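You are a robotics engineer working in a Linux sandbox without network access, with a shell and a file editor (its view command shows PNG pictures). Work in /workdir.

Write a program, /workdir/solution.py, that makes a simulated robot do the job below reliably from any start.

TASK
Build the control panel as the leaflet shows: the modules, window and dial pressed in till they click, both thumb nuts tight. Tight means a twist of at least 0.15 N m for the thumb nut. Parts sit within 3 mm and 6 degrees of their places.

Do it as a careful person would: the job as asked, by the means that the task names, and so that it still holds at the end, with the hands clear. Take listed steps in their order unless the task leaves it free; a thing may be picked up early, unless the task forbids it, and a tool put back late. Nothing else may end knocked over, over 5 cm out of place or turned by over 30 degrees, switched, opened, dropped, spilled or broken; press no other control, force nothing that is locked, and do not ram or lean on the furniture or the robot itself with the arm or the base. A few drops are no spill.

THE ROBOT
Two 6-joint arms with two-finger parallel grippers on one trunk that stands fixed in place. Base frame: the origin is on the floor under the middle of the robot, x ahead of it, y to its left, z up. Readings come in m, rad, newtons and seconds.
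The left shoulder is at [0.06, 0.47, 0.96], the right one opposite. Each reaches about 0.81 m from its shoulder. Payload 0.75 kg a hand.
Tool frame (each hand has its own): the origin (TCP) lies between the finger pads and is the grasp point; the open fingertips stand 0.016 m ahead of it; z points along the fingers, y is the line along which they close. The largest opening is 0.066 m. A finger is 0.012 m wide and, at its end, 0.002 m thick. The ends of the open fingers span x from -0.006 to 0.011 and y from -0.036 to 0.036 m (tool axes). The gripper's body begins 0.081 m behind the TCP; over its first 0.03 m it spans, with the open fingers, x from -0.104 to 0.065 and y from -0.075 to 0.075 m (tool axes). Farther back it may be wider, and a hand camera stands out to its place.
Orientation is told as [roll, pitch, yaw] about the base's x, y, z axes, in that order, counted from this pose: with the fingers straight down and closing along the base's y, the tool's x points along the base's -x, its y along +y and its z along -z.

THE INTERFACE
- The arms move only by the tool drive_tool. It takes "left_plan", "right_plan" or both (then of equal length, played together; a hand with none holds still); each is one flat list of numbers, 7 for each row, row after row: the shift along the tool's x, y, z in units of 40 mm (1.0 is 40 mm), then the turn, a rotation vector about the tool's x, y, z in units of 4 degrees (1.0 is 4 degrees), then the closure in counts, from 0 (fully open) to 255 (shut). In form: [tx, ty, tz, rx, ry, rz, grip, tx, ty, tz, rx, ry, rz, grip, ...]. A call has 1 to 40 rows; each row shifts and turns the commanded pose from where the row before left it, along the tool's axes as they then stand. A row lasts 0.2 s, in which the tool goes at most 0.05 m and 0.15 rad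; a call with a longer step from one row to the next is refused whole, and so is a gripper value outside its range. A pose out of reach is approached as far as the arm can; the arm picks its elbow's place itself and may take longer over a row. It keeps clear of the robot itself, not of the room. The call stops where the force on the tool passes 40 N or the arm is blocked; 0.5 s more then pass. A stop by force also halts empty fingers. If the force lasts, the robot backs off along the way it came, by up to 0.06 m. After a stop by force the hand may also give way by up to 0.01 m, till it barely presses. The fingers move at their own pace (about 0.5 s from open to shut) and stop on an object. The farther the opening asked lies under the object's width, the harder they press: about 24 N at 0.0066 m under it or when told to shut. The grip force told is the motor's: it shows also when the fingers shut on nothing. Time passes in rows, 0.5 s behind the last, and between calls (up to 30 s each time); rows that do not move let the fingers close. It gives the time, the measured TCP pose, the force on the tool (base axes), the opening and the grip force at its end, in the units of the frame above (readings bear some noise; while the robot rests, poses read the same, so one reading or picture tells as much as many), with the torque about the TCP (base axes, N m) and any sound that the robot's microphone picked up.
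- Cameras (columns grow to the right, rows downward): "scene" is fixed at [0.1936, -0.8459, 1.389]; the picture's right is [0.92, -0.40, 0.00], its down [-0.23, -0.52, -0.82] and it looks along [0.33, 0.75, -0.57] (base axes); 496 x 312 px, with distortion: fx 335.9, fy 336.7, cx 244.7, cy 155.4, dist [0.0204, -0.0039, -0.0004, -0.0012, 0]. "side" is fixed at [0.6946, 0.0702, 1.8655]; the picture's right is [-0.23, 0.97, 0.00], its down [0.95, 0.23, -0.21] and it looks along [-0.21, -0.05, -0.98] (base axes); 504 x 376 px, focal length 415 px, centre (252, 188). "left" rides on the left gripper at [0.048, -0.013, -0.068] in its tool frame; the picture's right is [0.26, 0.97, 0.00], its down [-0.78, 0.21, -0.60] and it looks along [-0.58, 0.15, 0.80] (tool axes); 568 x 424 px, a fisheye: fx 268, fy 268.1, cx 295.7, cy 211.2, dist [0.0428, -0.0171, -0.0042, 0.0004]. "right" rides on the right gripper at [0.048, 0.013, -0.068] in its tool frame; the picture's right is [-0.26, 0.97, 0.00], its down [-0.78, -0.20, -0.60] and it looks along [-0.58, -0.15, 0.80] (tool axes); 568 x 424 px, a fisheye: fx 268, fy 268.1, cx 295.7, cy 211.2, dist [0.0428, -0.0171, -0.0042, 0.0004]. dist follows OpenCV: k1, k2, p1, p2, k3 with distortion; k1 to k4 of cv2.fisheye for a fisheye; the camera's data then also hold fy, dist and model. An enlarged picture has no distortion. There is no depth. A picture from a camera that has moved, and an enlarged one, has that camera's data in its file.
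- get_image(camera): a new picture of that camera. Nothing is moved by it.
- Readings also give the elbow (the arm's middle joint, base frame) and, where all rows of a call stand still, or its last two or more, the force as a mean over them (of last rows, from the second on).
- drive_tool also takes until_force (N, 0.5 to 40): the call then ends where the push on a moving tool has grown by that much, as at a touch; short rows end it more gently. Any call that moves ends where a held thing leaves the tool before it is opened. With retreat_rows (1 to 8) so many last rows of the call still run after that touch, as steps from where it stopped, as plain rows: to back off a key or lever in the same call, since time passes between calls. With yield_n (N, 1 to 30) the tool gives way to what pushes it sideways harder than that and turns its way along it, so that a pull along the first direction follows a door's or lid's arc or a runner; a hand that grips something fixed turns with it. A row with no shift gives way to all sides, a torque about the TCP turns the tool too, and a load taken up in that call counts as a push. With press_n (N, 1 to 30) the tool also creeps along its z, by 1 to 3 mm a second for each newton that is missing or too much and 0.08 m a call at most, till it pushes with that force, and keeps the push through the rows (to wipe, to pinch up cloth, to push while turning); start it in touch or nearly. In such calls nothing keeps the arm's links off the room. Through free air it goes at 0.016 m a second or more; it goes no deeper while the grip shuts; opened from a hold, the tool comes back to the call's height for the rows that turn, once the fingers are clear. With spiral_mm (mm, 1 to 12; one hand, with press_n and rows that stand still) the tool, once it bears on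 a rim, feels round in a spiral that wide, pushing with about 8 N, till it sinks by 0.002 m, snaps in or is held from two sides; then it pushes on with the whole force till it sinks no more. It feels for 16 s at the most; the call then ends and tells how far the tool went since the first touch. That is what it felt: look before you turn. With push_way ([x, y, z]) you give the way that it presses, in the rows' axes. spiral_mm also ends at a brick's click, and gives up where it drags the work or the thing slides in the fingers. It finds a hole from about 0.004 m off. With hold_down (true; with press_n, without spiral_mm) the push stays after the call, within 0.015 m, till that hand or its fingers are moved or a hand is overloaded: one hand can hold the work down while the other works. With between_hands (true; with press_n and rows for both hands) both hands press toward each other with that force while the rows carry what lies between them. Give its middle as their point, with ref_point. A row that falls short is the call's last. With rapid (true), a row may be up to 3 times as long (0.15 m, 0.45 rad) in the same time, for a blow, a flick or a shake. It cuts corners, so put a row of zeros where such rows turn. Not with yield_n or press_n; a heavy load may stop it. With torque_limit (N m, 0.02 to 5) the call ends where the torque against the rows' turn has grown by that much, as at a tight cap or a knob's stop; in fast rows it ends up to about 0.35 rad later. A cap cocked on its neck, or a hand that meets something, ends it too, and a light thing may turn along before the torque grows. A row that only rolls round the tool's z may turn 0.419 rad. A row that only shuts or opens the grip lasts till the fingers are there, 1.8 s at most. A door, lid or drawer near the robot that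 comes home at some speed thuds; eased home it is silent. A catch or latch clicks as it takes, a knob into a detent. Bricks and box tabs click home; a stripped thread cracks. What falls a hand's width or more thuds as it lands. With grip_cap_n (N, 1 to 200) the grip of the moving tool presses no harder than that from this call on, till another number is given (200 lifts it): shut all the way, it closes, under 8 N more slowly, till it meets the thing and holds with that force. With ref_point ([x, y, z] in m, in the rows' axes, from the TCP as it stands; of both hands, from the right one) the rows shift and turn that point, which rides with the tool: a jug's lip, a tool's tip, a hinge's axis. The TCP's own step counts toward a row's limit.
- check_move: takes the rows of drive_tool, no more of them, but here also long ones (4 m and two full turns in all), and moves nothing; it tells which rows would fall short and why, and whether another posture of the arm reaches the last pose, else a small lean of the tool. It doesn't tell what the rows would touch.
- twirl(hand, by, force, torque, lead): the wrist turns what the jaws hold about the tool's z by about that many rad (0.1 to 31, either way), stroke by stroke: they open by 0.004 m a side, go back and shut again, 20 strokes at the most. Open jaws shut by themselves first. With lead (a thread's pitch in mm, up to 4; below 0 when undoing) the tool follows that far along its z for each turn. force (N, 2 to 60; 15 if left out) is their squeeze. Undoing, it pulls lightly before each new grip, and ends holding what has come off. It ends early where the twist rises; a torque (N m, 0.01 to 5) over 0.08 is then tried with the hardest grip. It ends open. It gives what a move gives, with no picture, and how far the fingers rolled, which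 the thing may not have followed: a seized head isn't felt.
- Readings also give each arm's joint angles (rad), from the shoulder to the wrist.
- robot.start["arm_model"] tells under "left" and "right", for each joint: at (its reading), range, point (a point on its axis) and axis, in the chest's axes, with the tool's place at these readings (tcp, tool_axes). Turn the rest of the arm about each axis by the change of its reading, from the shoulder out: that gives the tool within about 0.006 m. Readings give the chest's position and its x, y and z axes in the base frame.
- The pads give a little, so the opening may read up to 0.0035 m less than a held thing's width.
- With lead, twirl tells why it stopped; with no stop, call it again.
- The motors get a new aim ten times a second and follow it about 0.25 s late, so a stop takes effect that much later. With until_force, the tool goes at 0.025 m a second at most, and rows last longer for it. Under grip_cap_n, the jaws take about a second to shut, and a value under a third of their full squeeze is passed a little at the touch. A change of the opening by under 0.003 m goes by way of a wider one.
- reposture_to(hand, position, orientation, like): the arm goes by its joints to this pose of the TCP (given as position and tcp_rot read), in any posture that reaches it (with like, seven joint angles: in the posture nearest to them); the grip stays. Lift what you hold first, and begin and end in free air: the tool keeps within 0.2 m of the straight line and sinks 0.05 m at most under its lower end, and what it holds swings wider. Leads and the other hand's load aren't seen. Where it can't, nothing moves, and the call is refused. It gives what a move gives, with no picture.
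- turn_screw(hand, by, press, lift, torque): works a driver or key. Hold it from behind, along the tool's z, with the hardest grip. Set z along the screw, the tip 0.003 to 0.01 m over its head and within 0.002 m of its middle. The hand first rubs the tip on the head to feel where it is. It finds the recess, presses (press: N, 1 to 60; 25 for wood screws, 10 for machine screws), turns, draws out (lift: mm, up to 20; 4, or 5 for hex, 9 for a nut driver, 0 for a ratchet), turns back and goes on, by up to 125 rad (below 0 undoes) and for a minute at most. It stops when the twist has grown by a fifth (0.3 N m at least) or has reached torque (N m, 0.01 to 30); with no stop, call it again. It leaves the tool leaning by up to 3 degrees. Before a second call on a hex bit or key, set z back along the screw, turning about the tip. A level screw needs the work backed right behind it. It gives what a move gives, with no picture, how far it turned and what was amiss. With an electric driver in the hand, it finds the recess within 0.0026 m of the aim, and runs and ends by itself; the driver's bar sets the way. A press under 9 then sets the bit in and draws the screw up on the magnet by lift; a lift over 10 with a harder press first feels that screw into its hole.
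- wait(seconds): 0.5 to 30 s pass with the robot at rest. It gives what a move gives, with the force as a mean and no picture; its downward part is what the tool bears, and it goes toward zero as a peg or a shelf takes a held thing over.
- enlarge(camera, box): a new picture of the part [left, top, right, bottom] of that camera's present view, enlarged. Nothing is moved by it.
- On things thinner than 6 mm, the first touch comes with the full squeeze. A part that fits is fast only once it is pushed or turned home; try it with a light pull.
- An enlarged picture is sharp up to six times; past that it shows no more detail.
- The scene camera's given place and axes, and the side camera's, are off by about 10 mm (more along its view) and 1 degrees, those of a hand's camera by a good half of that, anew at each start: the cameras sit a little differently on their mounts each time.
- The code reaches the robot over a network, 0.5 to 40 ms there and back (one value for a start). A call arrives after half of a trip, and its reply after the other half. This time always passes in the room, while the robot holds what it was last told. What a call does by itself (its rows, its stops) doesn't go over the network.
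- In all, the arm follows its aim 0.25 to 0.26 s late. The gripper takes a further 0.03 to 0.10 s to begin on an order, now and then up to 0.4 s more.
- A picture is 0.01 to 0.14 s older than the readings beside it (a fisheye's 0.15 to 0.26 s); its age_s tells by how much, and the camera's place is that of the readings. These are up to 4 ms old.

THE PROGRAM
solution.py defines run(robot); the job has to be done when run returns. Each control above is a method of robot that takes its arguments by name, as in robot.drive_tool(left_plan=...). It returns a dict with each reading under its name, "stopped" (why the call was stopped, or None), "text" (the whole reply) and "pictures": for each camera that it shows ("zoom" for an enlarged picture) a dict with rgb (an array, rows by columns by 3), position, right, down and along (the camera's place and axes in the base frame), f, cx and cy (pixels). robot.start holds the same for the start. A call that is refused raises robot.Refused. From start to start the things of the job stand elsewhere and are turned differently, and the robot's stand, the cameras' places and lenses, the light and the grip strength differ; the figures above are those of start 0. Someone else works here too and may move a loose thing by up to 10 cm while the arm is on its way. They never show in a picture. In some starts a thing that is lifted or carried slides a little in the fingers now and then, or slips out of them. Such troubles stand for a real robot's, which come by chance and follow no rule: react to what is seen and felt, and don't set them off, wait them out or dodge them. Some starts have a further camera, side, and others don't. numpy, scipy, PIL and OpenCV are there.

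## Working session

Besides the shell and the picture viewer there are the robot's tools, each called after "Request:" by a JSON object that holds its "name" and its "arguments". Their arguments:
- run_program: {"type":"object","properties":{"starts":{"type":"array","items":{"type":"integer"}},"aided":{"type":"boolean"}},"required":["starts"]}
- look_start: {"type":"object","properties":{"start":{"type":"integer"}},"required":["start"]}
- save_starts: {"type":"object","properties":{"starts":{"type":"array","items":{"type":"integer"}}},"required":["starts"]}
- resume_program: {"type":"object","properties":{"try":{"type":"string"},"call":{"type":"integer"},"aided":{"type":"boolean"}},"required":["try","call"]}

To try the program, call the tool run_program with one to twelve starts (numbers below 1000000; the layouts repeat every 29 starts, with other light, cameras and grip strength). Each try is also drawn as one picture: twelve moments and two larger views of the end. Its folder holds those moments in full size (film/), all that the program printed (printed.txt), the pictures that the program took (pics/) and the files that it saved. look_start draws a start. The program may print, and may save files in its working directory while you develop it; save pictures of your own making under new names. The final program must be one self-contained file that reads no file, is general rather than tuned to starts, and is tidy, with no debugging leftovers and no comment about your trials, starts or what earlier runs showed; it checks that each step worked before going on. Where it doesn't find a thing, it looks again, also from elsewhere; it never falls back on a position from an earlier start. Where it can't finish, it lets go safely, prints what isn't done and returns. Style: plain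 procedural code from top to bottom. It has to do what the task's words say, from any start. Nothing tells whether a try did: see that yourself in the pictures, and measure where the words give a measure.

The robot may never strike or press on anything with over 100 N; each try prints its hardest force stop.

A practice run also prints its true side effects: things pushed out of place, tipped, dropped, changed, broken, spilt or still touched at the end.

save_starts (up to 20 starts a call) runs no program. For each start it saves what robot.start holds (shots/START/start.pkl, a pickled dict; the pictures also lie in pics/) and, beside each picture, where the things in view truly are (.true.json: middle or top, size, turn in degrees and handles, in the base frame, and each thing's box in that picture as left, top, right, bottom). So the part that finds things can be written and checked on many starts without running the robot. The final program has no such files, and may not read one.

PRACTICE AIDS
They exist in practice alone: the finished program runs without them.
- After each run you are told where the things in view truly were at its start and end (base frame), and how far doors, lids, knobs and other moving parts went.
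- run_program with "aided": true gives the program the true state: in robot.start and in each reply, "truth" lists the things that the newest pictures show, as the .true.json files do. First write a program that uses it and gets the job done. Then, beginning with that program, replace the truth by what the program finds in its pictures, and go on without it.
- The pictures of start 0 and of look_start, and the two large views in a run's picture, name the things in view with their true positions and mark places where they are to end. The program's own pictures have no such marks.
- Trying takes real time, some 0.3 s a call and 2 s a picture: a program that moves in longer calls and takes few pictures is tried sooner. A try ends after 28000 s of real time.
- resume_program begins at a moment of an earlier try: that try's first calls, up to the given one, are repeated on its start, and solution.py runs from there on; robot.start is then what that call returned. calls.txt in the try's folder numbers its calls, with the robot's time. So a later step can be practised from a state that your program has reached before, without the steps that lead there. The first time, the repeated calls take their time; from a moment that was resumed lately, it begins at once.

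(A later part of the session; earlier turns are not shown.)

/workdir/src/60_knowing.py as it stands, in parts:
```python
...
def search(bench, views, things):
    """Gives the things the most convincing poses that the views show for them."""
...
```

```bash
cd /workdir; cat > tmp/peck.py <<'E'
import glob,re,collections
res=collections.defaultdict(list)
for f in sorted(glob.glob('runs/029_*/notes.txt')):
    cur={}
    for l in open(f):
        m=re.search(r'PECK (.*?) r (\S+) lean (\d+)',l)
        if m: cur.setdefault(m.group(1),[]).append((float(m.group(2)),int(m.group(3))))
    for k,v in cur.items():
        # split sequences
        seqs=[]
        for r,L in v:
            if r==3.5: seqs.append([])
            seqs[-1].append((r,L))
        for s in seqs: res[k].append(f"{s[-1][0]:g}/{len(s)}(L{s[-1][1]})")
for k,v in res.items(): print(k,' '.join(v))
E
python3 tmp/peck.py; python3 s.py 29 | cut -c1-260
```

```text
selector switch 1/6(L14) 2/4(L19) 2/4(L30) 2/16(L16) 2/4(L20) 2/16(L21) 1/6(L10) 3/2(L29) 2.5/3(L20) 3.5/1(L18) 2.5/3(L19) 0.5/7(L24)
display 2.5/3(L40) 3.5/1(L20) 3.5/1(L24) 1/6(L5) 3.5/1(L16) 3/2(L15) 2/4(L4) 2.5/3(L28) 1/6(L15) 2.5/3(L1) 3.5/1(L14)
coding plug 3.5/1(L24) 1.5/5(L4) 2.5/3(L7) 1.5/5(L0) 1/6(L7) 2/4(L0) 2/4(L1) 2/4(L6) 1.5/5(L9) 2/4(L1) 2/4(L2) 3/2(L0)
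relay 2/4(L4) 0.5/7(L26) 2/4(L3) 2/16(L26) 2/16(L27) 2.5/3(L31) 2.5/3(L24) 0/8(L23) 2/16(L27) 2/16(L23)
grey button 3.5/1(L29) 2.5/3(L30) 3.5/1(L20) 3.5/1(L21) 3.5/1(L49) 1.5/5(L32) 3/2(L10) 3/2(L29) 3.5/1(L19) 3.5/1(L1) 3.5/1(L30) 3.5/1(L40)
light ring 1.5/5(L10) 2.5/3(L20) 0.5/7(L45) 3.5/1(L10) 2/4(L19) 1.5/5(L19) 1.5/5(L9) 2/4(L20) 1.5/5(L20) 2/4(L19) 1.5/5(L19) 1/6(L19)
thumb nut 1.5/5(L0) 3/2(L1) 3/2(L10) 3/2(L0) 2/4(L39) 2.5/3(L0) 2/4(L0) 3.5/1(L9) 2/4(L9) 2.5/3(L0) 2/4(L0)
dial 2.5/3(L10) 2/4(L17) 3/2(L19) 3.5/1(L19) 1.5/5(L1) 1.5/5(L1) 2/4(L0) 2/4(L10) 2/4(L10) 2/4(L10)
window 0.5/7(L65) 2/16(L14) 0/8(L38) 0/8(L2) 1.5/5(L26) 2.5/3(L1) 2.5/3(L2) 3.5/1(L8) 3.5/1(L26) 3/2(L2) 1.5/5(L23)
buzzer 2.5/3(L30) 2.5/3(L11) 2/16(L36) 3.5/1(L19) 3/2(L0) 2/4(L30) 2/16(L20) 2/4(L17) 2/16(L29) 2/16(L20)
== start 1 (layout 1) t 1445 fails 2 
   0 circuit board @68 161s picks 4 slides 1  123:stopped in row 8 (left hand): held S
   1 selector switch @170 118s picks 2 slides 0  P P P 275:again
   3 buzzer @345 177s picks 8 slides 0 FAIL  into its seat 
   4 coding plug @479 52s picks 2 slides 0  524:again
   5 relay @529 67s picks 2 slides 0  592:again
   13 light ring @639 75s picks 2 slides 0  702:pop 710:again
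   14 fascia @715 73s picks 2 slides 1  725: can't be made out between fingers
   17 dial @824 82s picks 2 slides 1  860:something is in way 888:pop 903:again 913:again 913:again 927:again 939:again
   18 window @971 164s picks 4 slides 0 FAIL ow isn't found 1070:something is in way 1079:something is in way 1085:there is no way to grip  S S S S
== start 2 (layout 2) t 1484 fails 0 
   1 selector switch @117 137s picks 1 slides 0  P 270:again
   2 display @275 89s picks 3 slides 1  
   5 relay @438 271s picks 4 slides 4  637: doesn't go into its seat 675:again
   15 thumb nut @827 135s picks 3 slides 1  P 876:something is in way
   17 dial @931 56s picks 1 slides 0  985:pop 993:again 1004:again 1004:again 1019:again 1028:again 1038:again
   18 window @1066 192s picks 2 slides 0  1076: isn't where it was S
== start 4 (layout 4) t 1912 fails 3 
   2 display @148 0s picks 0 slides 0 FAIL ay isn't found S S S S S S
   5 relay @492 409s picks 8 slides 8 FAIL  into its seat 671:something is in way 727: doesn't go into its seat 805: doesn't go into its seat
   15 thumb nut @980 273s picks 1 slides 0 FAIL  into its seat P S S 1019:there is no way to grip  1027:there is no way to grip  S S 1056:there is no way to grip  1065:there is no way to grip  1074:there is no way to grip  1083:there
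== start 8 (layout 8) t 1662 fails 0 
   2 display @187 365s picks 2 slides 0  S S S
   3 buzzer @287 130s picks 1 slides 0  433:again
   5 relay @484 218s picks 4 slides 2  706:again
   13 light ring @745 63s picks 1 slides 0  795:pop 811:again
   17 dial @1014 82s picks 2 slides 0  1077:pop 1087:again 1096:again 1096:again 1110:again 1124:again 1135:again
   18 window @1165 72s picks 2 slides 0  1240:again
== start 10 (layout 10) t 1122 fails 1 
   2 display @159 77s picks 3 slides 1  
   3 buzzer @219 0s picks 0 slides 0 FAIL er isn't found S S S S S S
   4 coding plug @338 68s picks 2 slides 0  407:again
   5 relay @416 61s picks 1 slides 0  487:again
   13 light ring @541 44s picks 1 slides 0  577:pop 585:again
   17 dial @664 47s picks 1 slides 0  700:pop 707:pop 715:again 725:again 725:again 734:again 747:again
   18 window @776 108s picks 1 slides 0  909:again
== start 14 (layout 14) t 2191 fails 3 
   5 relay @289 259s picks 8 slides 6 FAIL  into its seat 320:something is in way 408:something is in way 423:something is in way 444:something is in way 515: doesn't go into its seat
   13 light ring @566 77s picks 1 slides 0  593:pop
   17 dial @871 283s picks 8 slides 10 FAIL  into its seat 913:pop 1159: doesn't go into its seat
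   18 window @1168 615s picks 7 slides 0 FAIL ow isn't found S S S S 1406: isn't where it was S S S 1494: isn't where it was 1501:stopped in row 16 (right hand): fo S S S S
== start 18 (layout 18) t 1673 fails 3 
   1 selector switch @100 429s picks 8 slides 7 FAIL  into its seat 235:again 254:panel isn't where it was 280:panel isn't where it was 302:panel isn't where it was 327:panel isn't where it was 419: doesn't go into its seat 476: doesn't g
   5 relay @635 47s picks 1 slides 0  684:again
   13 light ring @713 214s picks 8 slides 7 FAIL  into its seat 
   17 dial @989 75s picks 2 slides 1 FAIL al isn't found S
   18 window @1121 193s picks 1 slides 0  S S S
== start 19 (layout 19) t 1632 fails 2 
   0 circuit board @70 140s picks 3 slides 2  104: doesn't go into its seat S 129:panel isn't where it was
   1 selector switch @163 100s picks 2 slides 0  P 178: isn't where it was S
   3 buzzer @274 121s picks 1 slides 0  415:again
   5 relay @498 201s picks 4 slides 1  700:again
   15 thumb nut @816 179s picks 2 slides 0 FAIL  into its seat P P P P 932:stopped in row 19 (right hand): ar P 934:housing isn't where it was P 943:stopped in row 20 (right hand): ar P 945:housing isn't where it was P 947:housing is
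   17 dial @949 289s picks 6 slides 5 FAIL  into its seat 995:panel 1037:pop 1040:pop 1051:again 1057:something is in way 1060:again 1069:again 1069:again 1073:something is in way 1132: doesn't go into its seat 1145: isn't where
   18 window @1146 150s picks 4 slides 1  1250:pop 1258:again
== start 22 (layout 22) t 857 fails 0 
   5 relay @328 45s picks 1 slides 0  371:again
   17 dial @574 47s picks 1 slides 0  627:pop
== start 23 (layout 23) t 1164 fails 0 
   3 buzzer @198 63s picks 2 slides 0  257:again
   5 relay @321 205s picks 4 slides 4  351:something is in way 383:pop 426: doesn't go into its seat 464:again 474:again
   17 dial @719 52s picks 1 slides 0  769:pop 780:again 793:again 793:again 807:again 821:again 835:again
== start 24 (layout 24) t 1445 fails 0 
   0 circuit board @68 86s picks 2 slides 2  96: doesn't go into its seat
   3 buzzer @259 116s picks 1 slides 0  392:again
   5 relay @439 65s picks 2 slides 0  500:again
   13 light ring @532 53s picks 1 slides 0  579:pop 587:again
   15 thumb nut @617 159s picks 3 slides 0  P P P P 681: isn't where it was S P P
   17 dial @763 208s picks 4 slides 2  815:pop 821:pop 893:again 901:stopped in row 3 (left hand): forc 907:again 916:again 916:again 922:something is in way 928:again 939:again 939:again 953:again 969:again 9
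   18 window @1009 185s picks 3 slides 2  1077:pop 1088:there is no way to grip  1097:there is no way to grip  1107:stopped in row 6 (right hand): for
== start 26 (layout 26) t 1005 fails 0 
   1 selector switch @96 34s picks 1 slides 0  128:again
   3 buzzer @194 45s picks 1 slides 0  241:again
   5 relay @305 65s picks 1 slides 0  381:again
   17 dial @624 74s picks 2 slides 0  683:pop 696:again 705:again 705:again 719:again 733:again 744:again
```

```bash
cd /workdir; cat src/00_head.py src/20_parts.py src/40_arms.py
```

```text
"""Builds the control panel of the leaflet with two arms and their hand cameras."""
import re
from contextlib import suppress

import cv2
import numpy as np
from scipy import ndimage
from scipy.optimize import least_squares
from scipy.spatial.transform import Rotation

MM = 0.001
DEG = np.pi / 180
X, Y, Z = np.eye(3)


# ---------------------------------------------------------------- poses

def unit(v):
    return v / (np.linalg.norm(v, axis=-1, keepdims=True) + 1e-12)


def turn(vector):
    return cv2.Rodrigues(np.asarray(vector, float))[0]


def turn_vector(rotation):
    return Rotation.from_matrix(rotation).as_rotvec()


def frame(rotation=None, place=(0, 0, 0)):
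    pose = np.eye(4)
    if rotation is not None:
        pose[:3, :3] = rotation
    pose[:3, 3] = place
    return pose


def inverse(pose):
    return frame(pose[:3, :3].T, -pose[:3, :3].T @ pose[:3, 3])


def carry(pose, points):
    return points @ pose[:3, :3].T + pose[:3, 3]


def nudged(pose, step):
    """The pose shifted by step[:3] and turned about its origin by step[3:], in the outer axes."""
    return frame(turn(step[3:]) @ pose[:3, :3], pose[:3, 3] + step[:3])


def shifted(pose, shift):
    return frame(pose[:3, :3], pose[:3, 3] + shift)


def difference(pose, other):
    """The step that nudges other onto pose."""
    return np.r_[pose[:3, 3] - other[:3, 3], turn_vector(pose[:3, :3] @ other[:3, :3].T)]


def yaw_of(pose):
    return np.arctan2(pose[1, 0], pose[0, 0])


def spread(shift, angle):
    """Covariance of a step, from standard deviations in mm and degrees, for all axes or for each."""
    return np.diag(np.r_[np.ones(3) * shift * MM, np.ones(3) * angle * DEG] ** 2)


# ---------------------------------------------------------------- the kit
# A part's x runs along the panel to the right, its y to the back, its z up from its foot.

BUTTON_SPOTS = [(-24, -25), (4, -25), (32, -25), (60, -25), (94, -25), (100, 22)]
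POST_SPOTS = [(-138, 0), (138, 0)]


def socket(x, y, width, depth, top):
    outer = (width + 5.7, None) if depth is None else (width + 5.35, depth + 5.35)
    inner = (width + 0.8, None if depth is None else depth + 0.8)
    return prism(x, y, *outer, 2, top, holes=[(x, y, *inner)], shade=1, weight=(1, 0.3))


def chamfered(width, height, chamfer):
    return (prism(0, 0, width, None, chamfer, height - chamfer),
            prism(0, 0, width - 2 * chamfer, None, 0, chamfer, weight=(0, 0.3)),
            prism(0, 0, width - 2 * chamfer, None, height - chamfer, height, weight=(0.3, 0)))


def digit(x):
    return prism(x, 0.3, 12.4, 16.5, 17.95, 17.95, holes=[(x, 4.3, 9.6, 5.8), (x, -3.3, 9.6, 6.5)], shade=1,
                 weight=(0.5, 0))


STATION = shape(
    3,
    prism(0, 22, 897, 500, -9, 0, weight=(0.3, 0)),
    *[prism(x, y, 23, None, 0, 6, holes=[(x, y, 15, None)]) for x in (-310, -260, -210) for y in (-27.7, 27.7)],
    *[prism(x, -137, 8, 80, 0, 9) for x in (-98, 81)], *[prism(247.5, y, 112, 8, 0, 9) for y in (-132, 57.5)])
HOUSING = shape(
    2,
    prism(0, 0, 306, 102, 0, 19.5, holes=[(0, 0, 300, 96)]), prism(0, 0, 300, 96, 0, 3, weight=(0.3, 0)),
    *[prism(x, 0, 3, 92, 3, 8, shade=1, weight=(0.5, 0)) for x in (-80, 0, 80)],
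    *[prism(x, y, width, None, foot, top, bevel) for x, y in POST_SPOTS
      for width, foot, top, bevel in ((18, 3, 8, 0), (12, 8, 30, 1.2), (5.7, 30, 45, 1))])
BOARD = shape(
    2,
    prism(0, 0, 296, 92, 0, 2, holes=[(x, y, 13, None) for x, y in POST_SPOTS], weight=(1, 0)),
    *[socket(x, y, 14, None, 11.9) for x, y in BUTTON_SPOTS],
    socket(-54, -29, 14, None, 5.9), socket(124, -28, 18, 12, 6.7), socket(32, 20, 80, 30, 6.7),
    socket(-85, 0, 28, 28, 6.7), socket(-122, 27, 20, 15, 6.7), socket(-122, -27, 20, 15, 6.7),
    prism(-35, 18, 26, 24, 2, 19, 0.6), prism(128, 34, 8, None, 2, 12, 0.6), prism(-58, 37, 8, None, 2, 12, 0.6))
FASCIA = shape(
    2,
    prism(0, 0, 306, 102, 10, 13, weight=(1, 0),
          holes=[(-85, 0, 41.3, None), (32, 20, 71.4, 23.5), *[(x, y, 6.6, None) for x, y in POST_SPOTS],
                 *[(x, y, 15.3, None) for x, y in BUTTON_SPOTS]]),
    prism(0, 0, 306, 102, 0, 10, holes=[(0, 0, 300, 96)], weight=(0, 0.3)))
SELECTOR = shape(1, prism(0, 0, 28, 28, 0, 12, 0.6), prism(0, 0, 6, None, 12, 35.2),
                 prism(0, 0, 4.4, None, 35.2, 36, weight=(0.5, 0)))
DISPLAY = shape(1.5, prism(0, 0, 80, 30, 0, 18, 0.6), prism(0, -10, 70.6, 2.1, 17.95, 17.95, shade=1),
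                digit(-19.4), digit(0.4), digit(17.4))
BUZZER = shape(0.7, *chamfered(14, 15, 1), prism(0, 0, 3.1, None, 14.97, 14.97, shade=1, weight=(2, 0)))
PLUG = shape(1, prism(0, 0, 18, 12, 0, 17, 0.6))
RELAY = shape(1, prism(0, 0, 20, 15, 0, 16, 0.6))
BUTTON = shape(0.8, *chamfered(14, 30, 1.5))
RING = shape(1, prism(0, 0, 37, None, 0, 1.5, holes=[(0, 0, 8.3, None)], weight=(0, 0)),
             prism(0, 0, 40, None, 1.5, 8.5, holes=[(0, 0, 6.8, None)]),
             prism(0, 0, 37, None, 8.5, 10, holes=[(0, 0, 8.3, None)], weight=(0.5, 0)))
NUT = shape(0.8, prism(0, 0, 14, None, 0, 4.8, holes=[(0, 0, 6.6, None)], weight=(0, 0.5)),
            prism(0, 0, 22, None, 4.8, 15.2, weight=(1, 0.5)),
            prism(0, 0, 20.4, None, 15.2, 16, holes=[(0, 0, 6.6, None)], weight=(1, 0)))
DIAL = shape(1.5, prism(0, 0, 46, None, 0, 18.7, 1))
WINDOW = shape(1.5, prism(0, 0, 70.6, 22.6, 0, 3, weight=(0, 0.3)),
               prism(0, 0, 78, 32, 3, 10.5, 0.4, holes=[(0, 0, 68, 23)], weight=(1, 0.5)))
LEAFLET = shape(20, prism(0, 150, 440, 300, -4, 0))
RACK_CORNER = frame(None, np.array([600, 0, 0]) * MM)
LEAFLET_STAND = frame(turn(60 * DEG * X), np.array([-30, 116, 0]) * MM)


def kind(model, folds, colour, pinches=(), ups=(Z,), reversible=False):
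    """A kind of thing. It looks the same in so many turns about its z, or in all if folds is 0.

    colour bounds its redness, blueness and lightness, as logarithms against the mat's.
    A pinch is a place to grip it: middle, the closing line's angles from its y, width, drawback.
    ups are the axes that may point upward while it lies about. A reversible thing has no top or bottom.
    """
    alike = [turn(Z * yaw) @ flip for yaw in np.linspace(0, 2 * np.pi, folds or 24, endpoint=False)
             for flip in [np.eye(3), turn(np.pi * X)][:1 + reversible]]
    return {"model": model, "folds": folds, "colour": np.reshape(colour, (3, 2)), "pinches": pinches, "ups": ups,
            "reversible": reversible, "alike": np.array([frame(rotation) for rotation in alike])}


def box_pinches(width, depth, height):
    return [((0, 0, height), (90, 270), width, 0), ((0, 0, height), ACROSS, depth, 0)]


ACROSS, ANY_WAY = (0, 180), range(0, 360, 15)
PALE_GREY = (-0.04, 0.04, 0.035, 0.12, -1.0, 1.2)
BUTTON_PINCHES = [((0, 0, 20), ANY_WAY, 14, 0)]
KINDS = {
    "station": kind(STATION, 1, (-0.2, 0.2, -0.2, 0.2, -1.0, 1.0)),
    "housing": kind(HOUSING, 2, (-0.12, 0.04, 0.04, 0.2, -2.5, 0.0)),
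    "circuit board": kind(BOARD, 1, (-2.0, -0.15, -1.0, -0.06, -2.0, 0.5),
                          [((x, -25, 7.5), range(half - 45, half + 46, 15), 19.7, abs(x) / 60)
                           for x in (-24, 4, 32) for half in ACROSS]),
    "fascia": kind(FASCIA, 1, (0.0, 0.06, -0.03, 0.05, -0.2, 1.2),
                   [((x, y, 10), ACROSS, width, drawback + x / 40)
                    for x in (13, 30) for y, width, drawback in ((41.4, 19.3, 0), (-21.4, 59.3, 1))]),
    "selector switch": kind(SELECTOR, 4, (0.225, 0.6, -0.7, -0.05, -1.8, 0.4),
                            box_pinches(28, 28, 7.5) + [((0, 0, z), ANY_WAY, 6, z / 10 - 1) for z in (20, 29)], (Z, X)),
    "display": kind(DISPLAY, 1, (-0.25, 0.04, 0.04, 0.25, -3.5, 0.1),
                    [((x, 0, 11), ACROSS, 30, abs(x) / 25) for x in (-20, 0, 20)], (Z, Y)),
    "buzzer": kind(BUZZER, 0, (-0.14, 0.07, -0.01, 0.15, -3.5, -0.1), [((0, 0, 9), ANY_WAY, 14, 0)], (Z, X)),
    "coding plug": kind(PLUG, 2, (0.35, 0.85, -2.0, -0.17, -1.8, 0.7), box_pinches(18, 12, 9.5), (Z, X, Y), True),
    "relay": kind(RELAY, 2, (-2.0, -0.04, 0.22, 1.2, -2.0, 0.7), box_pinches(20, 15, 9), (Z, X, Y), True),
    "grey button": kind(BUTTON, 0, PALE_GREY, BUTTON_PINCHES, (Z, X), True),
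    "green button": kind(BUTTON, 0, (-2.0, -0.3, -1.2, -0.18, -1.5, 0.8), BUTTON_PINCHES, (Z, X), True),
    "red button": kind(BUTTON, 0, (0.35, 2.0, -0.28, 0.15, -2.5, 0.5), BUTTON_PINCHES, (Z, X), True),
    "light ring": kind(RING, 0, (-0.16, -0.04, 0.05, 0.16, -0.7, 1.2), [((0, 0, 5.5), ANY_WAY, 40, 0)], (Z,), True),
    "thumb nut": kind(NUT, 0, (0.0, 0.14, -0.05, 0.11, -1.5, 1.2), [((0, 0, 9), ANY_WAY, 22, 0)], (Z, X)),
    "dial": dict(kind(DIAL, 0, PALE_GREY, [((0, 0, 9), ANY_WAY, 46, 0)]), alike=np.eye(4)[None]),
    "window": kind(WINDOW, 2, (-0.25, 0.06, -0.08, 0.2, -3.5, -0.6),
                   [((x, 0, 7.5), ACROSS, 32, abs(x) / 25) for x in (-20, 0, 20)]),
}

# The leaflet's steps: the part, and its seat in the housing's frame in mm.
STEPS = [
    ("circuit board", (0, 0, 8)),
    ("selector switch", (-85, 0, 10)), ("display", (32, 20, 10)),
    ("buzzer", (-54, -29, 10)), ("coding plug", (124, -28, 10)), ("relay", (-122, 27, 10)), ("relay", (-122, -27, 10)),
    *[(colour + " button", (x, y, 10)) for colour, (x, y) in zip(["grey"] * 4 + ["green", "red"], BUTTON_SPOTS)],
    ("light ring", (-85, 0, 22)),
    ("fascia", (0, 0, 20)),
    *[("thumb nut", (x, y, 33)) for x, y in POST_SPOTS],
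    ("dial", (-85, 0, 34)), ("window", (32, 20, 30)),
]


# ---------------------------------------------------------------- the arms

JOINTS = [0, 1, 3, 4, 5, 6]
TOOL_DOWN = np.diag([-1.0, 1.0, -1.0])
TOOL_LENGTH = 0.2
ARM_LENGTH = 0.606
HAND_RADIUS = 0.135
FULL_GAP = 0.066
STIFFNESS = np.array([70, 220, 200, 50, 60, 20])
# How far a joint's command has to lead it to turn it backward, and forward; and how that grows with the reach.
LAG = np.array([[-5, 0.5, -17, -2.5, -2.5, -4.5], [5.5, 2, -1, 2, 1.5, 5.5]]) * 1e-3
LAG_BY_REACH = np.array([[0, -72, 0, 0, 0, 0], [0, -19, 0, 0, 0, 0]]) * 1e-3


def chain(arm, angles):
    """The tool's pose at these joint angles, and its derivative by them."""
    pose, axes, points = np.eye(4), [], []
    for axis, point, angle in zip(arm["axes"], arm["points"], angles - arm["at"]):
        axes.append(pose[:3, :3] @ axis)
        points.append(carry(pose, point))
        rotation = turn(axis * angle)
        pose = pose @ frame(rotation, point - rotation @ point)
    pose = pose @ arm["tool"]
    return pose, np.hstack([np.cross(axes, pose[:3, 3] - points), axes]).T


def solve(arm, pose, angles):
    """The joint angles near the given ones that bring the tool to the pose."""
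    for _ in range(8):
        reached, slope = chain(arm, angles)
        step = np.linalg.solve(slope.T @ slope + 1e-6 * np.eye(6), slope.T @ difference(pose, reached))
        angles = angles + step / max(1, np.abs(step).max() / 0.4)
        if np.abs(step).max() < 2e-3:
            break
    return angles


def take_readings(arm, reply):
    name = arm["name"]
    rotation = Rotation.from_euler("xyz", reply[name + "_tcp_rot"]).as_matrix() @ TOOL_DOWN
    arm["read"] = frame(rotation, reply[name + "_position"])
    arm["angles"] = solve(arm, arm["read"], np.array(reply[name + "_joint angles"])[JOINTS])
    arm["gap"] = reply[name + "_finger_gap"]
    arm["sounds"] += re.findall("snap|pop", str(reply.get("heard")))


def make_arm(robot, name):
    model = robot.start["arm_model"][name]
    chest = frame(np.transpose(robot.start["chest axes"]), robot.start["chest position"])
    arm = {"robot": robot, "name": name, "grip": 0, "lag": np.zeros(6), "in step": False, "sounds": [],
           "errors": np.zeros(12), "white": np.full(3, 4.8), "rack": frame(None, 9 * X),
           "at": np.array(model["at"])[JOINTS], "points": carry(chest, np.array(model["point"])[JOINTS]),
           "axes": unit(np.array(model["axis"])[JOINTS] @ chest[:3, :3].T),
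           "tool": chest @ frame(turn(turn_vector(np.transpose(model["tool_axes"]))), model["tcp"])}
    arm["shoulder"] = arm["points"][1]
    take_readings(arm, robot.start)
    arm["lens"] = robot.start["pictures"][name]
    arm["mount"] = inverse(arm["read"]) @ picture_pose(arm["lens"])
    return arm


def tool_pose(arm):
    """Where the tool truly is, allowing for the joints' zero errors."""
    return chain(arm, arm["angles"] + arm["errors"][:6])[0]


def drive(arm, aims, rest=0, **options):
    """Commands the joint angles in aims one row each, then rests for so many rows."""
    last, plan = chain(arm, arm["angles"] + arm["lag"])[0], []
    for angles in aims:
        pose = chain(arm, angles)[0]
        step = inverse(last) @ pose
        shift, vector = step[:3, 3], turn_vector(step[:3, :3])
        count = int(max(np.linalg.norm(shift) / 0.049, np.linalg.norm(vector) / (0.44 if "rapid" in options else 0.148))) + 1
        for k in range(count):
            plan += [*(turn(-vector * k / count) @ shift / count / 0.04), *(vector / count / (4 * DEG)), arm["grip"]]
        last = pose
    plan += [0, 0, 0, 0, 0, 0, arm["grip"]] * rest
    aim = aims[-1] if len(aims) else arm["angles"] + arm["lag"]
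    for first in range(0, len(plan), 280):
        rows = [float(number) for number in plan[first:first + 280]]
        reply = arm["robot"].drive_tool(**{arm["name"] + "_plan": rows}, **options)
        take_readings(arm, reply)
        arm["lag"] = aim - arm["angles"]
        if reply["stopped"]:
            arm["lag"], arm["in step"] = np.zeros(6), False
            raise RuntimeError(reply["stopped"])
        if "out of reach" in reply["text"]:
            arm["lag"], arm["in step"] = np.clip(arm["lag"], *(LAG + 0.5 * LAG_BY_REACH)), False
            raise RuntimeError(f"the {arm['name']} arm falls short")
    return reply


def get_in_step(arm):
    """Commands the pose at which the arm stands, if it isn't known what pose is commanded."""
    pose, angles = arm["read"], arm["angles"]
    if not arm["in step"]:
        with suppress(arm["robot"].Refused):
            take_readings(arm, arm["robot"].reposture_to(
                hand=arm["name"], position=pose[:3, 3].tolist(), like=np.insert(angles, 2, 0).tolist(),
                orientation=Rotation.from_matrix(pose[:3, :3] @ TOOL_DOWN).as_euler("xyz").tolist()))
            arm["lag"], arm["in step"] = angles - arm["angles"], True
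        note(" in step", arm["in step"], arm["lag"] * 1e3)


def lean_and_twist(arm, pose):
    """The tool's lean from the upright, and its roll from having the camera toward the shoulder."""
    axis = np.cross(-Z, pose[:3, 2])
    lean = unit(axis) * np.arctan2(np.linalg.norm(axis), -pose[2, 2])
    side = turn(-lean) @ pose[:3, 0]
    inward = arm["shoulder"] - carry(pose, -TOOL_LENGTH * Z)
    return lean, np.arctan2(inward[0] * side[1] - inward[1] * side[0], inward[:2] @ side[:2])


def posed(arm, place, lean, twist):
    leaning = turn(lean)
    inward = arm["shoulder"] - place - TOOL_LENGTH * leaning[:, 2]
    return frame(leaning @ turn(Z * (np.arctan2(-inward[1], -inward[0]) + twist)) @ TOOL_DOWN, place)


def from_rack(arm, tools, shifts=0.0):
    """The level way from the rack beside the bench to the body of the hand."""
    body = carry(inverse(arm["rack"]), tools[..., :3, 3] - 0.11 * tools[..., :3, 2] + shifts)
    return np.minimum(body[..., :2], -1e-6) @ arm["rack"][:3, :2].T


def between(arm, start, end, pace=1.0):
    """The poses of a straight move, one for each row, bent where it would overstretch the arm or near the rack."""
    ends = [np.hstack([pose[:3, 3], *lean_and_twist(arm, pose)]) for pose in (start, end)]
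    change = ends[1] - ends[0]
    angle = max(np.linalg.norm(change[3:]), np.linalg.norm(difference(end, start)[3:]))
    count = int(max(np.linalg.norm(change[:3]) / 0.04, angle / 0.13) / pace) + 1
    for state in np.linspace(*ends, count + 1)[1:]:
        pose = posed(arm, state[:3], state[3:6], state[6])
        away = from_rack(arm, pose)
        pose = shifted(pose, unit(away) * max(0, HAND_RADIUS - np.linalg.norm(away)))
        wrist = carry(pose, -TOOL_LENGTH * Z) - arm["shoulder"]
        yield shifted(pose, unit(wrist) * min(0, ARM_LENGTH - 0.007 - np.linalg.norm(wrist)))


def push(arm, targets, rest=0, **options):
    """Leads the tool through (pose, force) pairs, one a row.

    Each joint's command leads it by enough to overcome its friction, and to press with the force by its softness.
    """
    angles, before, lag, aims = arm["angles"] + arm["errors"][:6], arm["angles"], arm["lag"], []
    for pose, force in targets:
        angles = solve(arm, pose, angles)
        aim = angles - arm["errors"][:6] + force @ chain(arm, angles)[1][:3] / STIFFNESS
        reach = np.linalg.norm((carry(pose, -0.15 * Z) - arm["shoulder"])[:2])
        before, lag = aim, np.clip(lag + 8 * (aim - before), *(LAG + reach * LAG_BY_REACH))
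        aims.append(aim + lag)
    return drive(arm, aims, rest, **options)


def move(arm, *poses, pace=1.0, rest=0):
    """Takes the tool along straight lines through the poses."""
    get_in_step(arm)
    legs = zip((tool_pose(arm), *poses), poses)
    push(arm, [(pose, np.zeros(3)) for start, end in legs for pose in between(arm, start, end, pace)], rest)


def set_gap(arm, gap):
    """Sets the opening that the next rows ask for."""
    arm["grip"] = float(np.clip(255 * (1 - gap / FULL_GAP), 0, 255))
```

```bash
cd /workdir; cat src/70_handling.py src/75_nuts.py
```

```text
# ---------------------------------------------------------------- picking up and putting down

def approach(arm, pose, tolerance, *lead_in):
    """Comes to the pose by way of the offsets in lead_in, and corrects its aim till it is within tolerance mm."""
    move(arm, *[shifted(pose, offset * MM) for offset in lead_in], pose, pace=0.4, rest=1)
    blocked = 0
    for attempt in range(5):
        miss = difference(pose, tool_pose(arm))
        note("  approach", miss[:3] / MM, np.round(arm["lag"] * 1e3))
        if np.linalg.norm(miss[:3]) < (tolerance + 0.25 * attempt) * MM:
            return
        blocked += miss[2] < -3.5 * MM
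        if blocked > 1:
            raise RuntimeError("something is in the way")
        move(arm, nudged(pose, 0.15 * miss))


def relax(arm, rest=0):
    """Leaves the tool where it is, with no push."""
    push(arm, [(tool_pose(arm), -0.5 * Z)], rest)


def lift(arm, height, rest=0):
    pose = tool_pose(arm)
    move(arm, shifted(pose, 2 * MM * Z), shifted(pose, 0.3 * height * Z), shifted(pose, height * Z), pace=0.4, rest=rest)


def reach_for(bench, thing, choice):
    """Brings the open fingers to the thing, after a last look at it from just above."""
    arm = choice["arm"]
    set_gap(arm, max(choice["gap"], 0.025))
    travel(bench, arm, shifted(thing["pose"] @ choice["reach"], 0.035 * Z))
    if thing["seat"] is not None:
        seen = sight_panel(bench, look(arm, carry(thing["pose"] @ choice["reach"], PAD), 0.12))
    else:
        target = carry(thing["pose"] @ choice["reach"], PAD) if is_large(thing) else middle_of(thing)
        view, others = look(arm, target, min(thing["model"]["radius"], 0.1) + 0.02), neighbours(bench, thing, thing["pose"])
        score, pose = recognise(view, thing, [shifted(thing["pose"], z * MM * Z) for z in (0, -3, 3)], 9, others)
        note(" hover", score, difference(pose, thing["pose"]) / U)
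        show(view, thing["model"], pose, others, score)
        seen = score > (0.68 if is_large(thing) else 0.5)
        thing["pose"] = pose if seen else thing["pose"]
    if not seen:
        raise RuntimeError(f"the {thing['name']} isn't where it was")
    set_gap(arm, choice["gap"])
    approach(arm, thing["pose"] @ choice["reach"], 1.8, 25 * Z)


def grasp(bench, thing, choice):
    arm = choice["arm"]
    reach_for(bench, thing, choice)
    set_gap(arm, 0)
    drive(arm, [], 3)
    note(" gap", arm["gap"] / MM, choice["width"] / MM)
    if not choice["width"] - 4 * MM < arm["gap"] < choice["width"] + 6 * MM:
        release(bench, arm, choice["gap"])
        raise RuntimeError(f"the fingers missed the {thing['name']}")


def release(bench, arm, gap):
    """Opens the fingers where they are, and lifts them clear."""
    hold, bench["hold"] = bench["hold"], None
    relax(arm)
    if hold:
        hold["thing"]["pose"] = tool_pose(arm) @ inverse(hold["grip"])
    set_gap(arm, gap)
    drive(arm, [], 3)
    lift(arm, 0.035)


def check_hold(bench):
    """Measures how the thing lies in the fingers. It may slide and pivot between the pads, and seldom cants."""
    hold = bench["hold"]
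    arm, thing = hold["arm"], hold["thing"]
    if arm["gap"] < hold["width"] - 4 * MM:
        raise RuntimeError(f"the {thing['name']} has slipped out of the fingers")
    pad = carry(tool_pose(arm), PAD)
    target = pad if is_large(thing) else carry(tool_pose(arm) @ inverse(hold["grip"]), thing["model"]["middle"])
    view = look(arm, target, min(thing["model"]["radius"], 0.1) + 0.012)
    tool, score, pose = tool_pose(arm), -1, None
    axes = np.kron(np.eye(2), tool[:3, :3])
    for enough, most_pitch, most_cant in ((0.72, 5, 0), (0.66, 50, 0), (0, 45, 30)):
        angles = sorted(np.mgrid[-most_cant:most_cant + 1:5, -most_pitch:most_pitch + 1:5, :1].reshape(3, -1).T * DEG,
                        key=np.linalg.norm)
        guesses = [tool @ pivoted(angle) @ inverse(hold["grip"]) for angle in angles]
        doubt = spread(4, 8) if most_cant or is_large(thing) else spread([4, 1, 4], [0.7, 5, 0.7])
        result = recognise(view, thing, guesses, 4 + most_pitch / 10, (), axes @ doubt @ axes.T)
        note(" hold", result[0], difference(inverse(tool) @ result[1], inverse(hold["grip"])) / U)
        if result[0] > score + 0.07:
            score, pose = result
        if score > enough:
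            break
    show(view, thing["model"], pose, (), score)
    if score < (0.6 if is_large(thing) else 0.42):
        raise RuntimeError(f"the {thing['name']} can't be made out between the fingers")
    thing["pose"], hold["grip"] = pose, inverse(pose) @ tool


def set_down(bench, pose):
    """Puts the held thing down at about that pose."""
    hold = bench["hold"]
    arm, tool = hold["arm"], pose @ hold["grip"]
    move(arm, shifted(tool, 8 * MM * Z), shifted(tool, 4 * MM * Z), shifted(tool, -MM * Z), pace=0.15, rest=1)
    for _ in range(3):
        before = tool_pose(arm)
        move(arm, shifted(before, -3 * MM * Z))
        if before[2, 3] - tool_pose(arm)[2, 3] < 1.2 * MM:
            break
    note(" set down", difference(tool_pose(arm), tool) / U)
    release(bench, arm, opening(hold["width"], 7))


def let_go(bench):
    """Ends a try that went wrong: puts down what is held, and lifts the hands clear."""
    hold = bench["hold"]
    if hold:
        arm, thing = hold["arm"], hold["thing"]
        thing["pose"] = tool_pose(arm) @ inverse(hold["grip"])
        try:
            relax(arm, rest=2)
            if arm["gap"] > 3 * MM:
                pose = best_stopover(bench, hold, hold["stops"])[1]
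                travel(bench, arm, shifted(pose @ hold["grip"], 0.02 * Z))
                set_down(bench, pose)
            else:
                middle = middle_of(thing)
                thing["pose"] = resting(thing["model"], thing["pose"][:3, :3], middle, height_map(bench, [thing])[cells(middle)])
        except RuntimeError:
            release(bench, arm, opening(hold["width"], 5))
        bench["hold"] = None
    for arm in bench["arms"]:
        if tool_pose(arm)[2, 3] < bench["station"][2, 3] + 0.06:
            lift(arm, 0.04)


# ---------------------------------------------------------------- fitting parts to their seats

# How far above its seat a part first meets the socket or the peg that it goes into or over, in mm.
ENTRY = {"circuit board": 22, "selector switch": 4.7, "display": 4.7, "buzzer": 3.9, "coding plug": 4.7, "relay": 4.7,
         "grey button": 9.9, "green button": 9.9, "red button": 9.9, "light ring": 24, "fascia": 15, "thumb nut": 12,
         "dial": 12, "window": 3}
# For the parts that go over pegs: the radius of the peg, the height of the hole's mouth in the part, and its tipping.
PEGS = {"circuit board": (6, 0, 0.27), "light ring": (3, 0, 0.15), "fascia": (3, 10, 0.12), "thumb nut": (3, 0, 0.15),
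        "dial": (3, 0, 0.15)}
CLICKING = ("selector switch", "display", "buzzer", "coding plug", "relay", "window", "dial")


def height_over(hold, goal):
    """How far the held thing is above the goal, in mm."""
    return ((tool_pose(hold["arm"]) @ inverse(hold["grip"]))[2, 3] - goal[2, 3]) / MM


def entry_pose(thing, goal, way, tipping, ahead, height):
    """The part's pose so many mm along its way and over the seat's rim, tipped so that the rims dip into each other."""
    (_, _, *half), _ = thing["model"]["solids"][0]["section"]
    if thing["name"] in PEGS:
        radius, mouth, angle = PEGS[thing["name"]]
        pivot, slope = np.r_[-radius * way, mouth] * MM, -angle * way
    else:
        pivot, slope = np.r_[way * half, 0], way * MM / half
    rotation = turn(tipping * np.array([-slope[1], slope[0], 0]))
    return goal @ frame(rotation, pivot - rotation @ pivot + np.r_[ahead * way, ENTRY[thing["name"]] + height] * MM)


def entry_way(hold, goal, zones):
    """The direction in which to slide the part in: clear of obstacles, and one in which the arm is stiff."""
    arm, thing = hold["arm"], hold["thing"]
    inward = unit((arm["shoulder"] - goal[:3, 3]) @ goal[:3, :2])
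    if thing["folds"]:
        ways = np.array([[x * (not is_large(thing)), y] for x in (-1, 1) for y in (-1, 1)])
    else:
        ways = [turn(Z * angle * DEG)[:2, :2] @ inward for angle in range(0, 360, 30)]

    def cost(way):
        tools = np.array([entry_pose(thing, goal, way, 1, ahead, 0) for ahead in (-9, 2)]) @ hold["grip"]
        along = unit(way) @ inward
        return strain(arm, tools).max() + crowding(zones, tools[1], hold["width"]) - 1.5 * along ** 2

    return min(ways, key=cost)


def slide_in(bench, goal):
    """Draws the tipped part along till the rims catch, and rights it."""
    hold = bench["hold"]
    arm, thing = hold["arm"], hold["thing"]
    way = entry_way(hold, goal, danger_zones(height_map(bench, [thing])))
    forward = unit(goal[:3, :2] @ way)

    def tool_at(*place):
        return entry_pose(thing, goal, way, *place) @ hold["grip"]

    back, beyond, dip = (-3, 2.5, -2) if thing["name"] in PEGS else (-4, 3.5, -3)
    if thing["name"] == "circuit board":
        back, beyond, dip = -6.5, 3.5, -4.5
        approach(arm, tool_at(1, 0, 18), 1.5)
        move(arm, tool_at(1, 0, 7), tool_at(1, back, 5), pace=0.1)
    else:
        approach(arm, tool_at(1, back - 1, 4), 2, 8 * Z)
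    # Tipping, way and height in mm, and the pushes down and forward in N.
    drawing = [(1, back, 0, 0, 0), *[(1, ahead, dip, 0, 0.5) for ahead in np.linspace(back, beyond, 6)]]
    righting = [(tipping, beyond, min(dip, -3), 1, beyond / 3.5) for tipping in (0.8, 0.6, 0.4, 0.2, 0, -0.12)]
    righting.append((0, beyond - 0.5, -4, 1, 0))
    for stages in (drawing[:2], drawing[2:], righting):
        reply = push(arm, [(tool_at(*place), along * forward - down * Z) for *place, down, along in stages])
        note(" slid", forward[:2], difference(tool_pose(arm) @ inverse(hold["grip"]), entry_pose(thing, goal, way, stages[-1][0], 0, 0))[:3] / MM, reply[arm["name"] + "_ft_force"][2])


def lower(bench, goal, enough):
    """Lowers the part to the goal, circling where it is held up. Tells whether it has got within enough mm of it."""
    hold = bench["hold"]
    arm, radius = hold["arm"], 0
    start = tool_pose(arm)
    while radius < 4 and not (hold["thing"]["name"] in CLICKING and not clicks_missing(bench)):
        start[2, 3], height = tool_pose(arm)[2, 3], height_over(hold, goal)
        angles = np.linspace(0, 2 * np.pi, 11 if radius else 1)
        drop = np.clip(height + 1, 2.5, 3 if radius else 6)
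        shifts = [*np.c_[radius * np.cos(angles), radius * np.sin(angles), 0 * angles - drop / 2], -drop * Z]
        reply = push(arm, [(shifted(start, shift * MM), 0.5 * unit(shift * [1, 1, 0]) - 2 * Z) for shift in shifts], 1)
        note(" down", radius, difference(tool_pose(arm) @ inverse(hold["grip"]), goal) / U, reply[arm["name"] + "_ft_force"][2])
        sunk = height - height_over(hold, goal)
        if height - sunk < enough and (sunk < drop - 1 or height - sunk < 0.5):
            break
        if radius and sunk > 1:
            start[:2, 3] = tool_pose(arm)[:2, 3]
        radius = radius + 1.2 if sunk < 1 else 0
    return radius < 4


def clicks_missing(bench):
    """How many parts have yet to click: a part snaps as it goes home, and pops if it comes out again."""
    return max(0, len(bench["sounds"]) - 2 * bench["sounds"].count("snap"))


def press_down(bench, arm):
    """Presses ever harder till all the clicks that are due have been heard."""
    tool = tool_pose(arm)
    for force in (10, 15, 20, 25):
        if clicks_missing(bench):
            push(arm, [(tool, -(force - 3) * Z), (tool, -force * Z)], 1)
            note("  press", force, difference(tool_pose(arm), tool)[:3] / MM)


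def press_again(bench, thing):
    """Presses a part that is in its seat with the fingertips; they go to both sides of the selector's shaft."""
    top = thing["model"]["solids"][0]["top"] if thing["model"] is SELECTOR else thing["model"]["size"][2]
    top += RING["size"][2] * (thing["model"] is SELECTOR and things_named(bench, "light ring")[0]["handled"])
    target = dict(thing, pinches=[((0, 0, top / MM + 6), ANY_WAY, 0, 0)], failed=[])
    choice = best_grip(bench, target, np.zeros((2, 1)), danger_zones(height_map(bench)))
    note(" press again", thing["name"], choice["cost"])
    if choice["cost"] < 15:
        arm = choice["arm"]
        reach_for(bench, thing, dict(choice, gap=choice["gap"] * (thing["model"]["radius"] > 0.02)))
        tool = tool_pose(arm)
        push(arm, [(shifted(tool, -depth * MM * Z), np.zeros(3)) for depth in (2, 4, 6)])
        press_down(bench, arm)
        lift(arm, 0.035)


def goals_of(bench, thing, seat):
    """The poses in which the thing sits right on the seat."""
    goal = bench["things"][0]["pose"] @ seat
    return np.array([reoriented(thing["model"], goal, (goal @ other)[:3, :3]) for other in thing["alike"]])


def hover_over(thing, goal, grip, height=32):
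    """The tool's pose so many mm over the seat's entry, drawn back till the camera sees the seat past the part."""
    tool = goal @ grip
    return shifted(tool, ((ENTRY[thing["name"]] + height) * Z - 0.4 * height * unit(tool[:3, 0] * [1, 1, 0])) * MM)


def put_in_seat(bench, seat, which):
    """Brings the held part into its seat, and presses it home."""
    hold = bench["hold"]
    arm, thing = hold["arm"], hold["thing"]
    name = thing["name"]
    if name in CLICKING and not clicks_missing(bench):
        bench["sounds"][:] = ["due"]
    for attempt in range(1 if is_large(thing) else 3):
        over = hover_over(thing, goals_of(bench, thing, seat)[which], hold["grip"])
        if attempt:
            lift(arm, 0.015)
            move(arm, over, rest=2)
        else:
            travel(bench, arm, over)
        check_hold(bench)
        if not is_large(thing) and not sight_panel(bench, look(arm, goals_of(bench, thing, seat)[0][:3, 3], 0.11)):
            raise RuntimeError("the panel isn't where it was")
        goal = goals_of(bench, thing, seat)[which]
        if goal[2, 2] < 0:
            which, upright = which - 1, goals_of(bench, thing, seat)[which - 1]
            goal, hold["grip"] = upright, inverse(upright) @ goal @ hold["grip"]
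        slide_in(bench, goal)
        if lower(bench, goal, {"fascia": 3.5, "thumb nut": 9}.get(name, ENTRY[name] / 2)):
            break
        truth(arm, name)
    else:
        raise RuntimeError(f"the {name} doesn't go into its seat")
    if name in CLICKING or name == "light ring":
        press_down(bench, arm)
    release(bench, arm, opening(hold["width"], 3))
    truth(arm, name)


def is_on_panel(bench, thing):
    return (np.abs(carry(inverse(bench["things"][0]["pose"]), middle_of(thing))[:2]) < [0.17, 0.07]).all()


def carry_toward_seat(bench, thing, seat):
    """Takes the part into its seat, or to the next stopover on the way."""
    thing["origin"] = thing["pose"]
    choice, stops = plan_route(bench, thing, goals_of(bench, thing, seat))
    if choice["cost"] >= 80:
        raise RuntimeError(f"there is no way to grip the {thing['name']}")
    arm, reach = choice["arm"], thing["pose"] @ choice["reach"]
    note(" plan", arm["name"], choice["cost"], "lean", np.arccos(min(1, -reach[2, 2])) / DEG, "width", choice["width"] / MM, "stretch", stretch(arm, reach) / MM)
    goal = goals_of(bench, thing, seat)[0]
    if is_large(thing) and strain(arm, goal @ choice["grip"]) < 15 and not is_on_panel(bench, thing):
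        set_gap(arm, FULL_GAP)
        travel(bench, arm, hover_over(thing, goal, choice["grip"], 110))
        if not sight_panel(bench, look(arm, goal[:3, 3], 0.2)):
            raise RuntimeError("the panel isn't where it was")
    stale = is_large(thing) and is_on_panel(bench, thing)
    thing["failed"].append(reach[:3, :3])
    grasp(bench, thing, choice)
    thing["handled"] = True
    hold = bench["hold"] = dict(choice, thing=thing, stops=stops)
    lift(arm, 0.03, 2)
    check_hold(bench)
    zones = danger_zones(height_map(bench, [thing]))
    (cost,), (which,) = seating_costs(arm, thing, goals_of(bench, thing, seat), hold["grip"][None], [hold["width"]], zones)
    detour, pose = best_stopover(bench, hold, stops)
    note(" seat cost", cost, "detour", detour)
    if cost < detour + 1.5 and not stale:
        put_in_seat(bench, seat, which)
    else:
        travel(bench, arm, shifted(pose @ hold["grip"], 0.02 * Z))
        check_hold(bench)
        set_down(bench, pose)
    thing["failed"].pop()


# ---------------------------------------------------------------- the thumb nuts

STROKE = 2.75
UPRIGHT_SPAN = 0.565
TIGHT = 0.18


def on_axis(arm, axis, twist, spot):
    """The tool's pose with a spot of its own at that point of the nut's axis, and as upright as the reach allows."""
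    outward = (axis - arm["shoulder"]) * [1, 1, 0]
    lean = np.cross(-Z, unit(outward)) * max(0, np.linalg.norm(outward) - UPRIGHT_SPAN - 3 * MM) / TOOL_LENGTH
    pose = posed(arm, axis, lean, twist)
    return shifted(pose, axis - carry(pose, spot))


def grip_nut(bench, arm, nut):
    """Looks where the nut is now, and shuts the fingers on it. Gives the point of its axis between the pads."""
    view = look(arm, middle_of(nut), 0.035)
    score, pose = recognise(view, nut, [frame(None, nut["pose"][:3, 3] + z * MM * Z) for z in (0, -3, 3)], 9)
    note(" nut", score, pose[:3, 3] / MM)
    show(view, NUT, pose, (), score)
    if score < 0.5:
        raise RuntimeError("the thumb nut can't be made out on its stud")
    place_panel(bench, shifted(bench["things"][0]["pose"], (pose[:3, 3] - nut["pose"][:3, 3]) * [1, 1, 0]))
    nut["pose"], axis = pose, carry(pose, 8 * MM * Z)
    approach(arm, on_axis(arm, axis, STROKE, PAD - MM * X), 1.2)
    set_gap(arm, 0)
    drive(arm, [], 3)
    if abs(arm["gap"] - 21 * MM) > 3 * MM:
        raise RuntimeError("the fingers missed the thumb nut")
    return axis


def count_high(torques):
    """How many of the torques exceed the wrist's friction, which most of them show, by a tight nut's twist."""
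    return np.sum(np.array(torques) > min(np.median(torques), 0.16) + TIGHT)


def turn_nut(arm, axis, torques):
    """One stroke of the wrist, pressing down so that the panel stays put. Adds the torques that it reads."""
    spot = carry(inverse(tool_pose(arm)), axis) * X + PAD * Z
    axis, twist, rows = carry(tool_pose(arm), spot), STROKE, 3
    while twist > -STROKE:
        twists = np.maximum(twist - 0.265 * np.arange(1, rows + 1), -STROKE)
        reply = push(arm, [(on_axis(arm, axis, twist, spot), -10 * Z) for twist in twists], rapid=True)
        torques.append(reply[arm["name"] + "_torque"][2])
        twist, height = twists[-1], carry(tool_pose(arm), spot)[2]
        note("  turn", twist, (carry(tool_pose(arm), spot) - axis) / MM, torques[-1], arm["gap"] / MM)
        if count_high(torques) >= 3:
            break
        slipping = twist < 1.5 and height < axis[2] - 1.5 * MM
        axis[2], rows = height, 1 if slipping or count_high(torques) else rows
    return twist


def screw_down(bench, nut):
    """Runs the nut down its stud stroke by stroke, till the wrist has felt the twist of a tight nut three times."""
    arm = min(bench["arms"], key=lambda arm: np.linalg.norm(middle_of(nut) - arm["shoulder"]))
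    gap, torques = opening(22 * MM, 7), []
    set_gap(arm, gap)
    travel(bench, arm, on_axis(arm, middle_of(nut) + 0.025 * Z, STROKE, PAD))
    try:
        for _ in range(12):
            axis = grip_nut(bench, arm, nut)
            twist = turn_nut(arm, axis, torques)
            if count_high(torques) >= 3:
                return
            relax(arm)
            set_gap(arm, gap)
            drive(arm, [], 2)
            twists = np.linspace(twist, STROKE, 16)
            push(arm, [(on_axis(arm, axis + 3 * MM * Z, twist, PAD), np.zeros(3)) for twist in twists], 2, rapid=True)
        raise RuntimeError("the thumb nut doesn't get tight")
    finally:
        release(bench, arm, gap)
```

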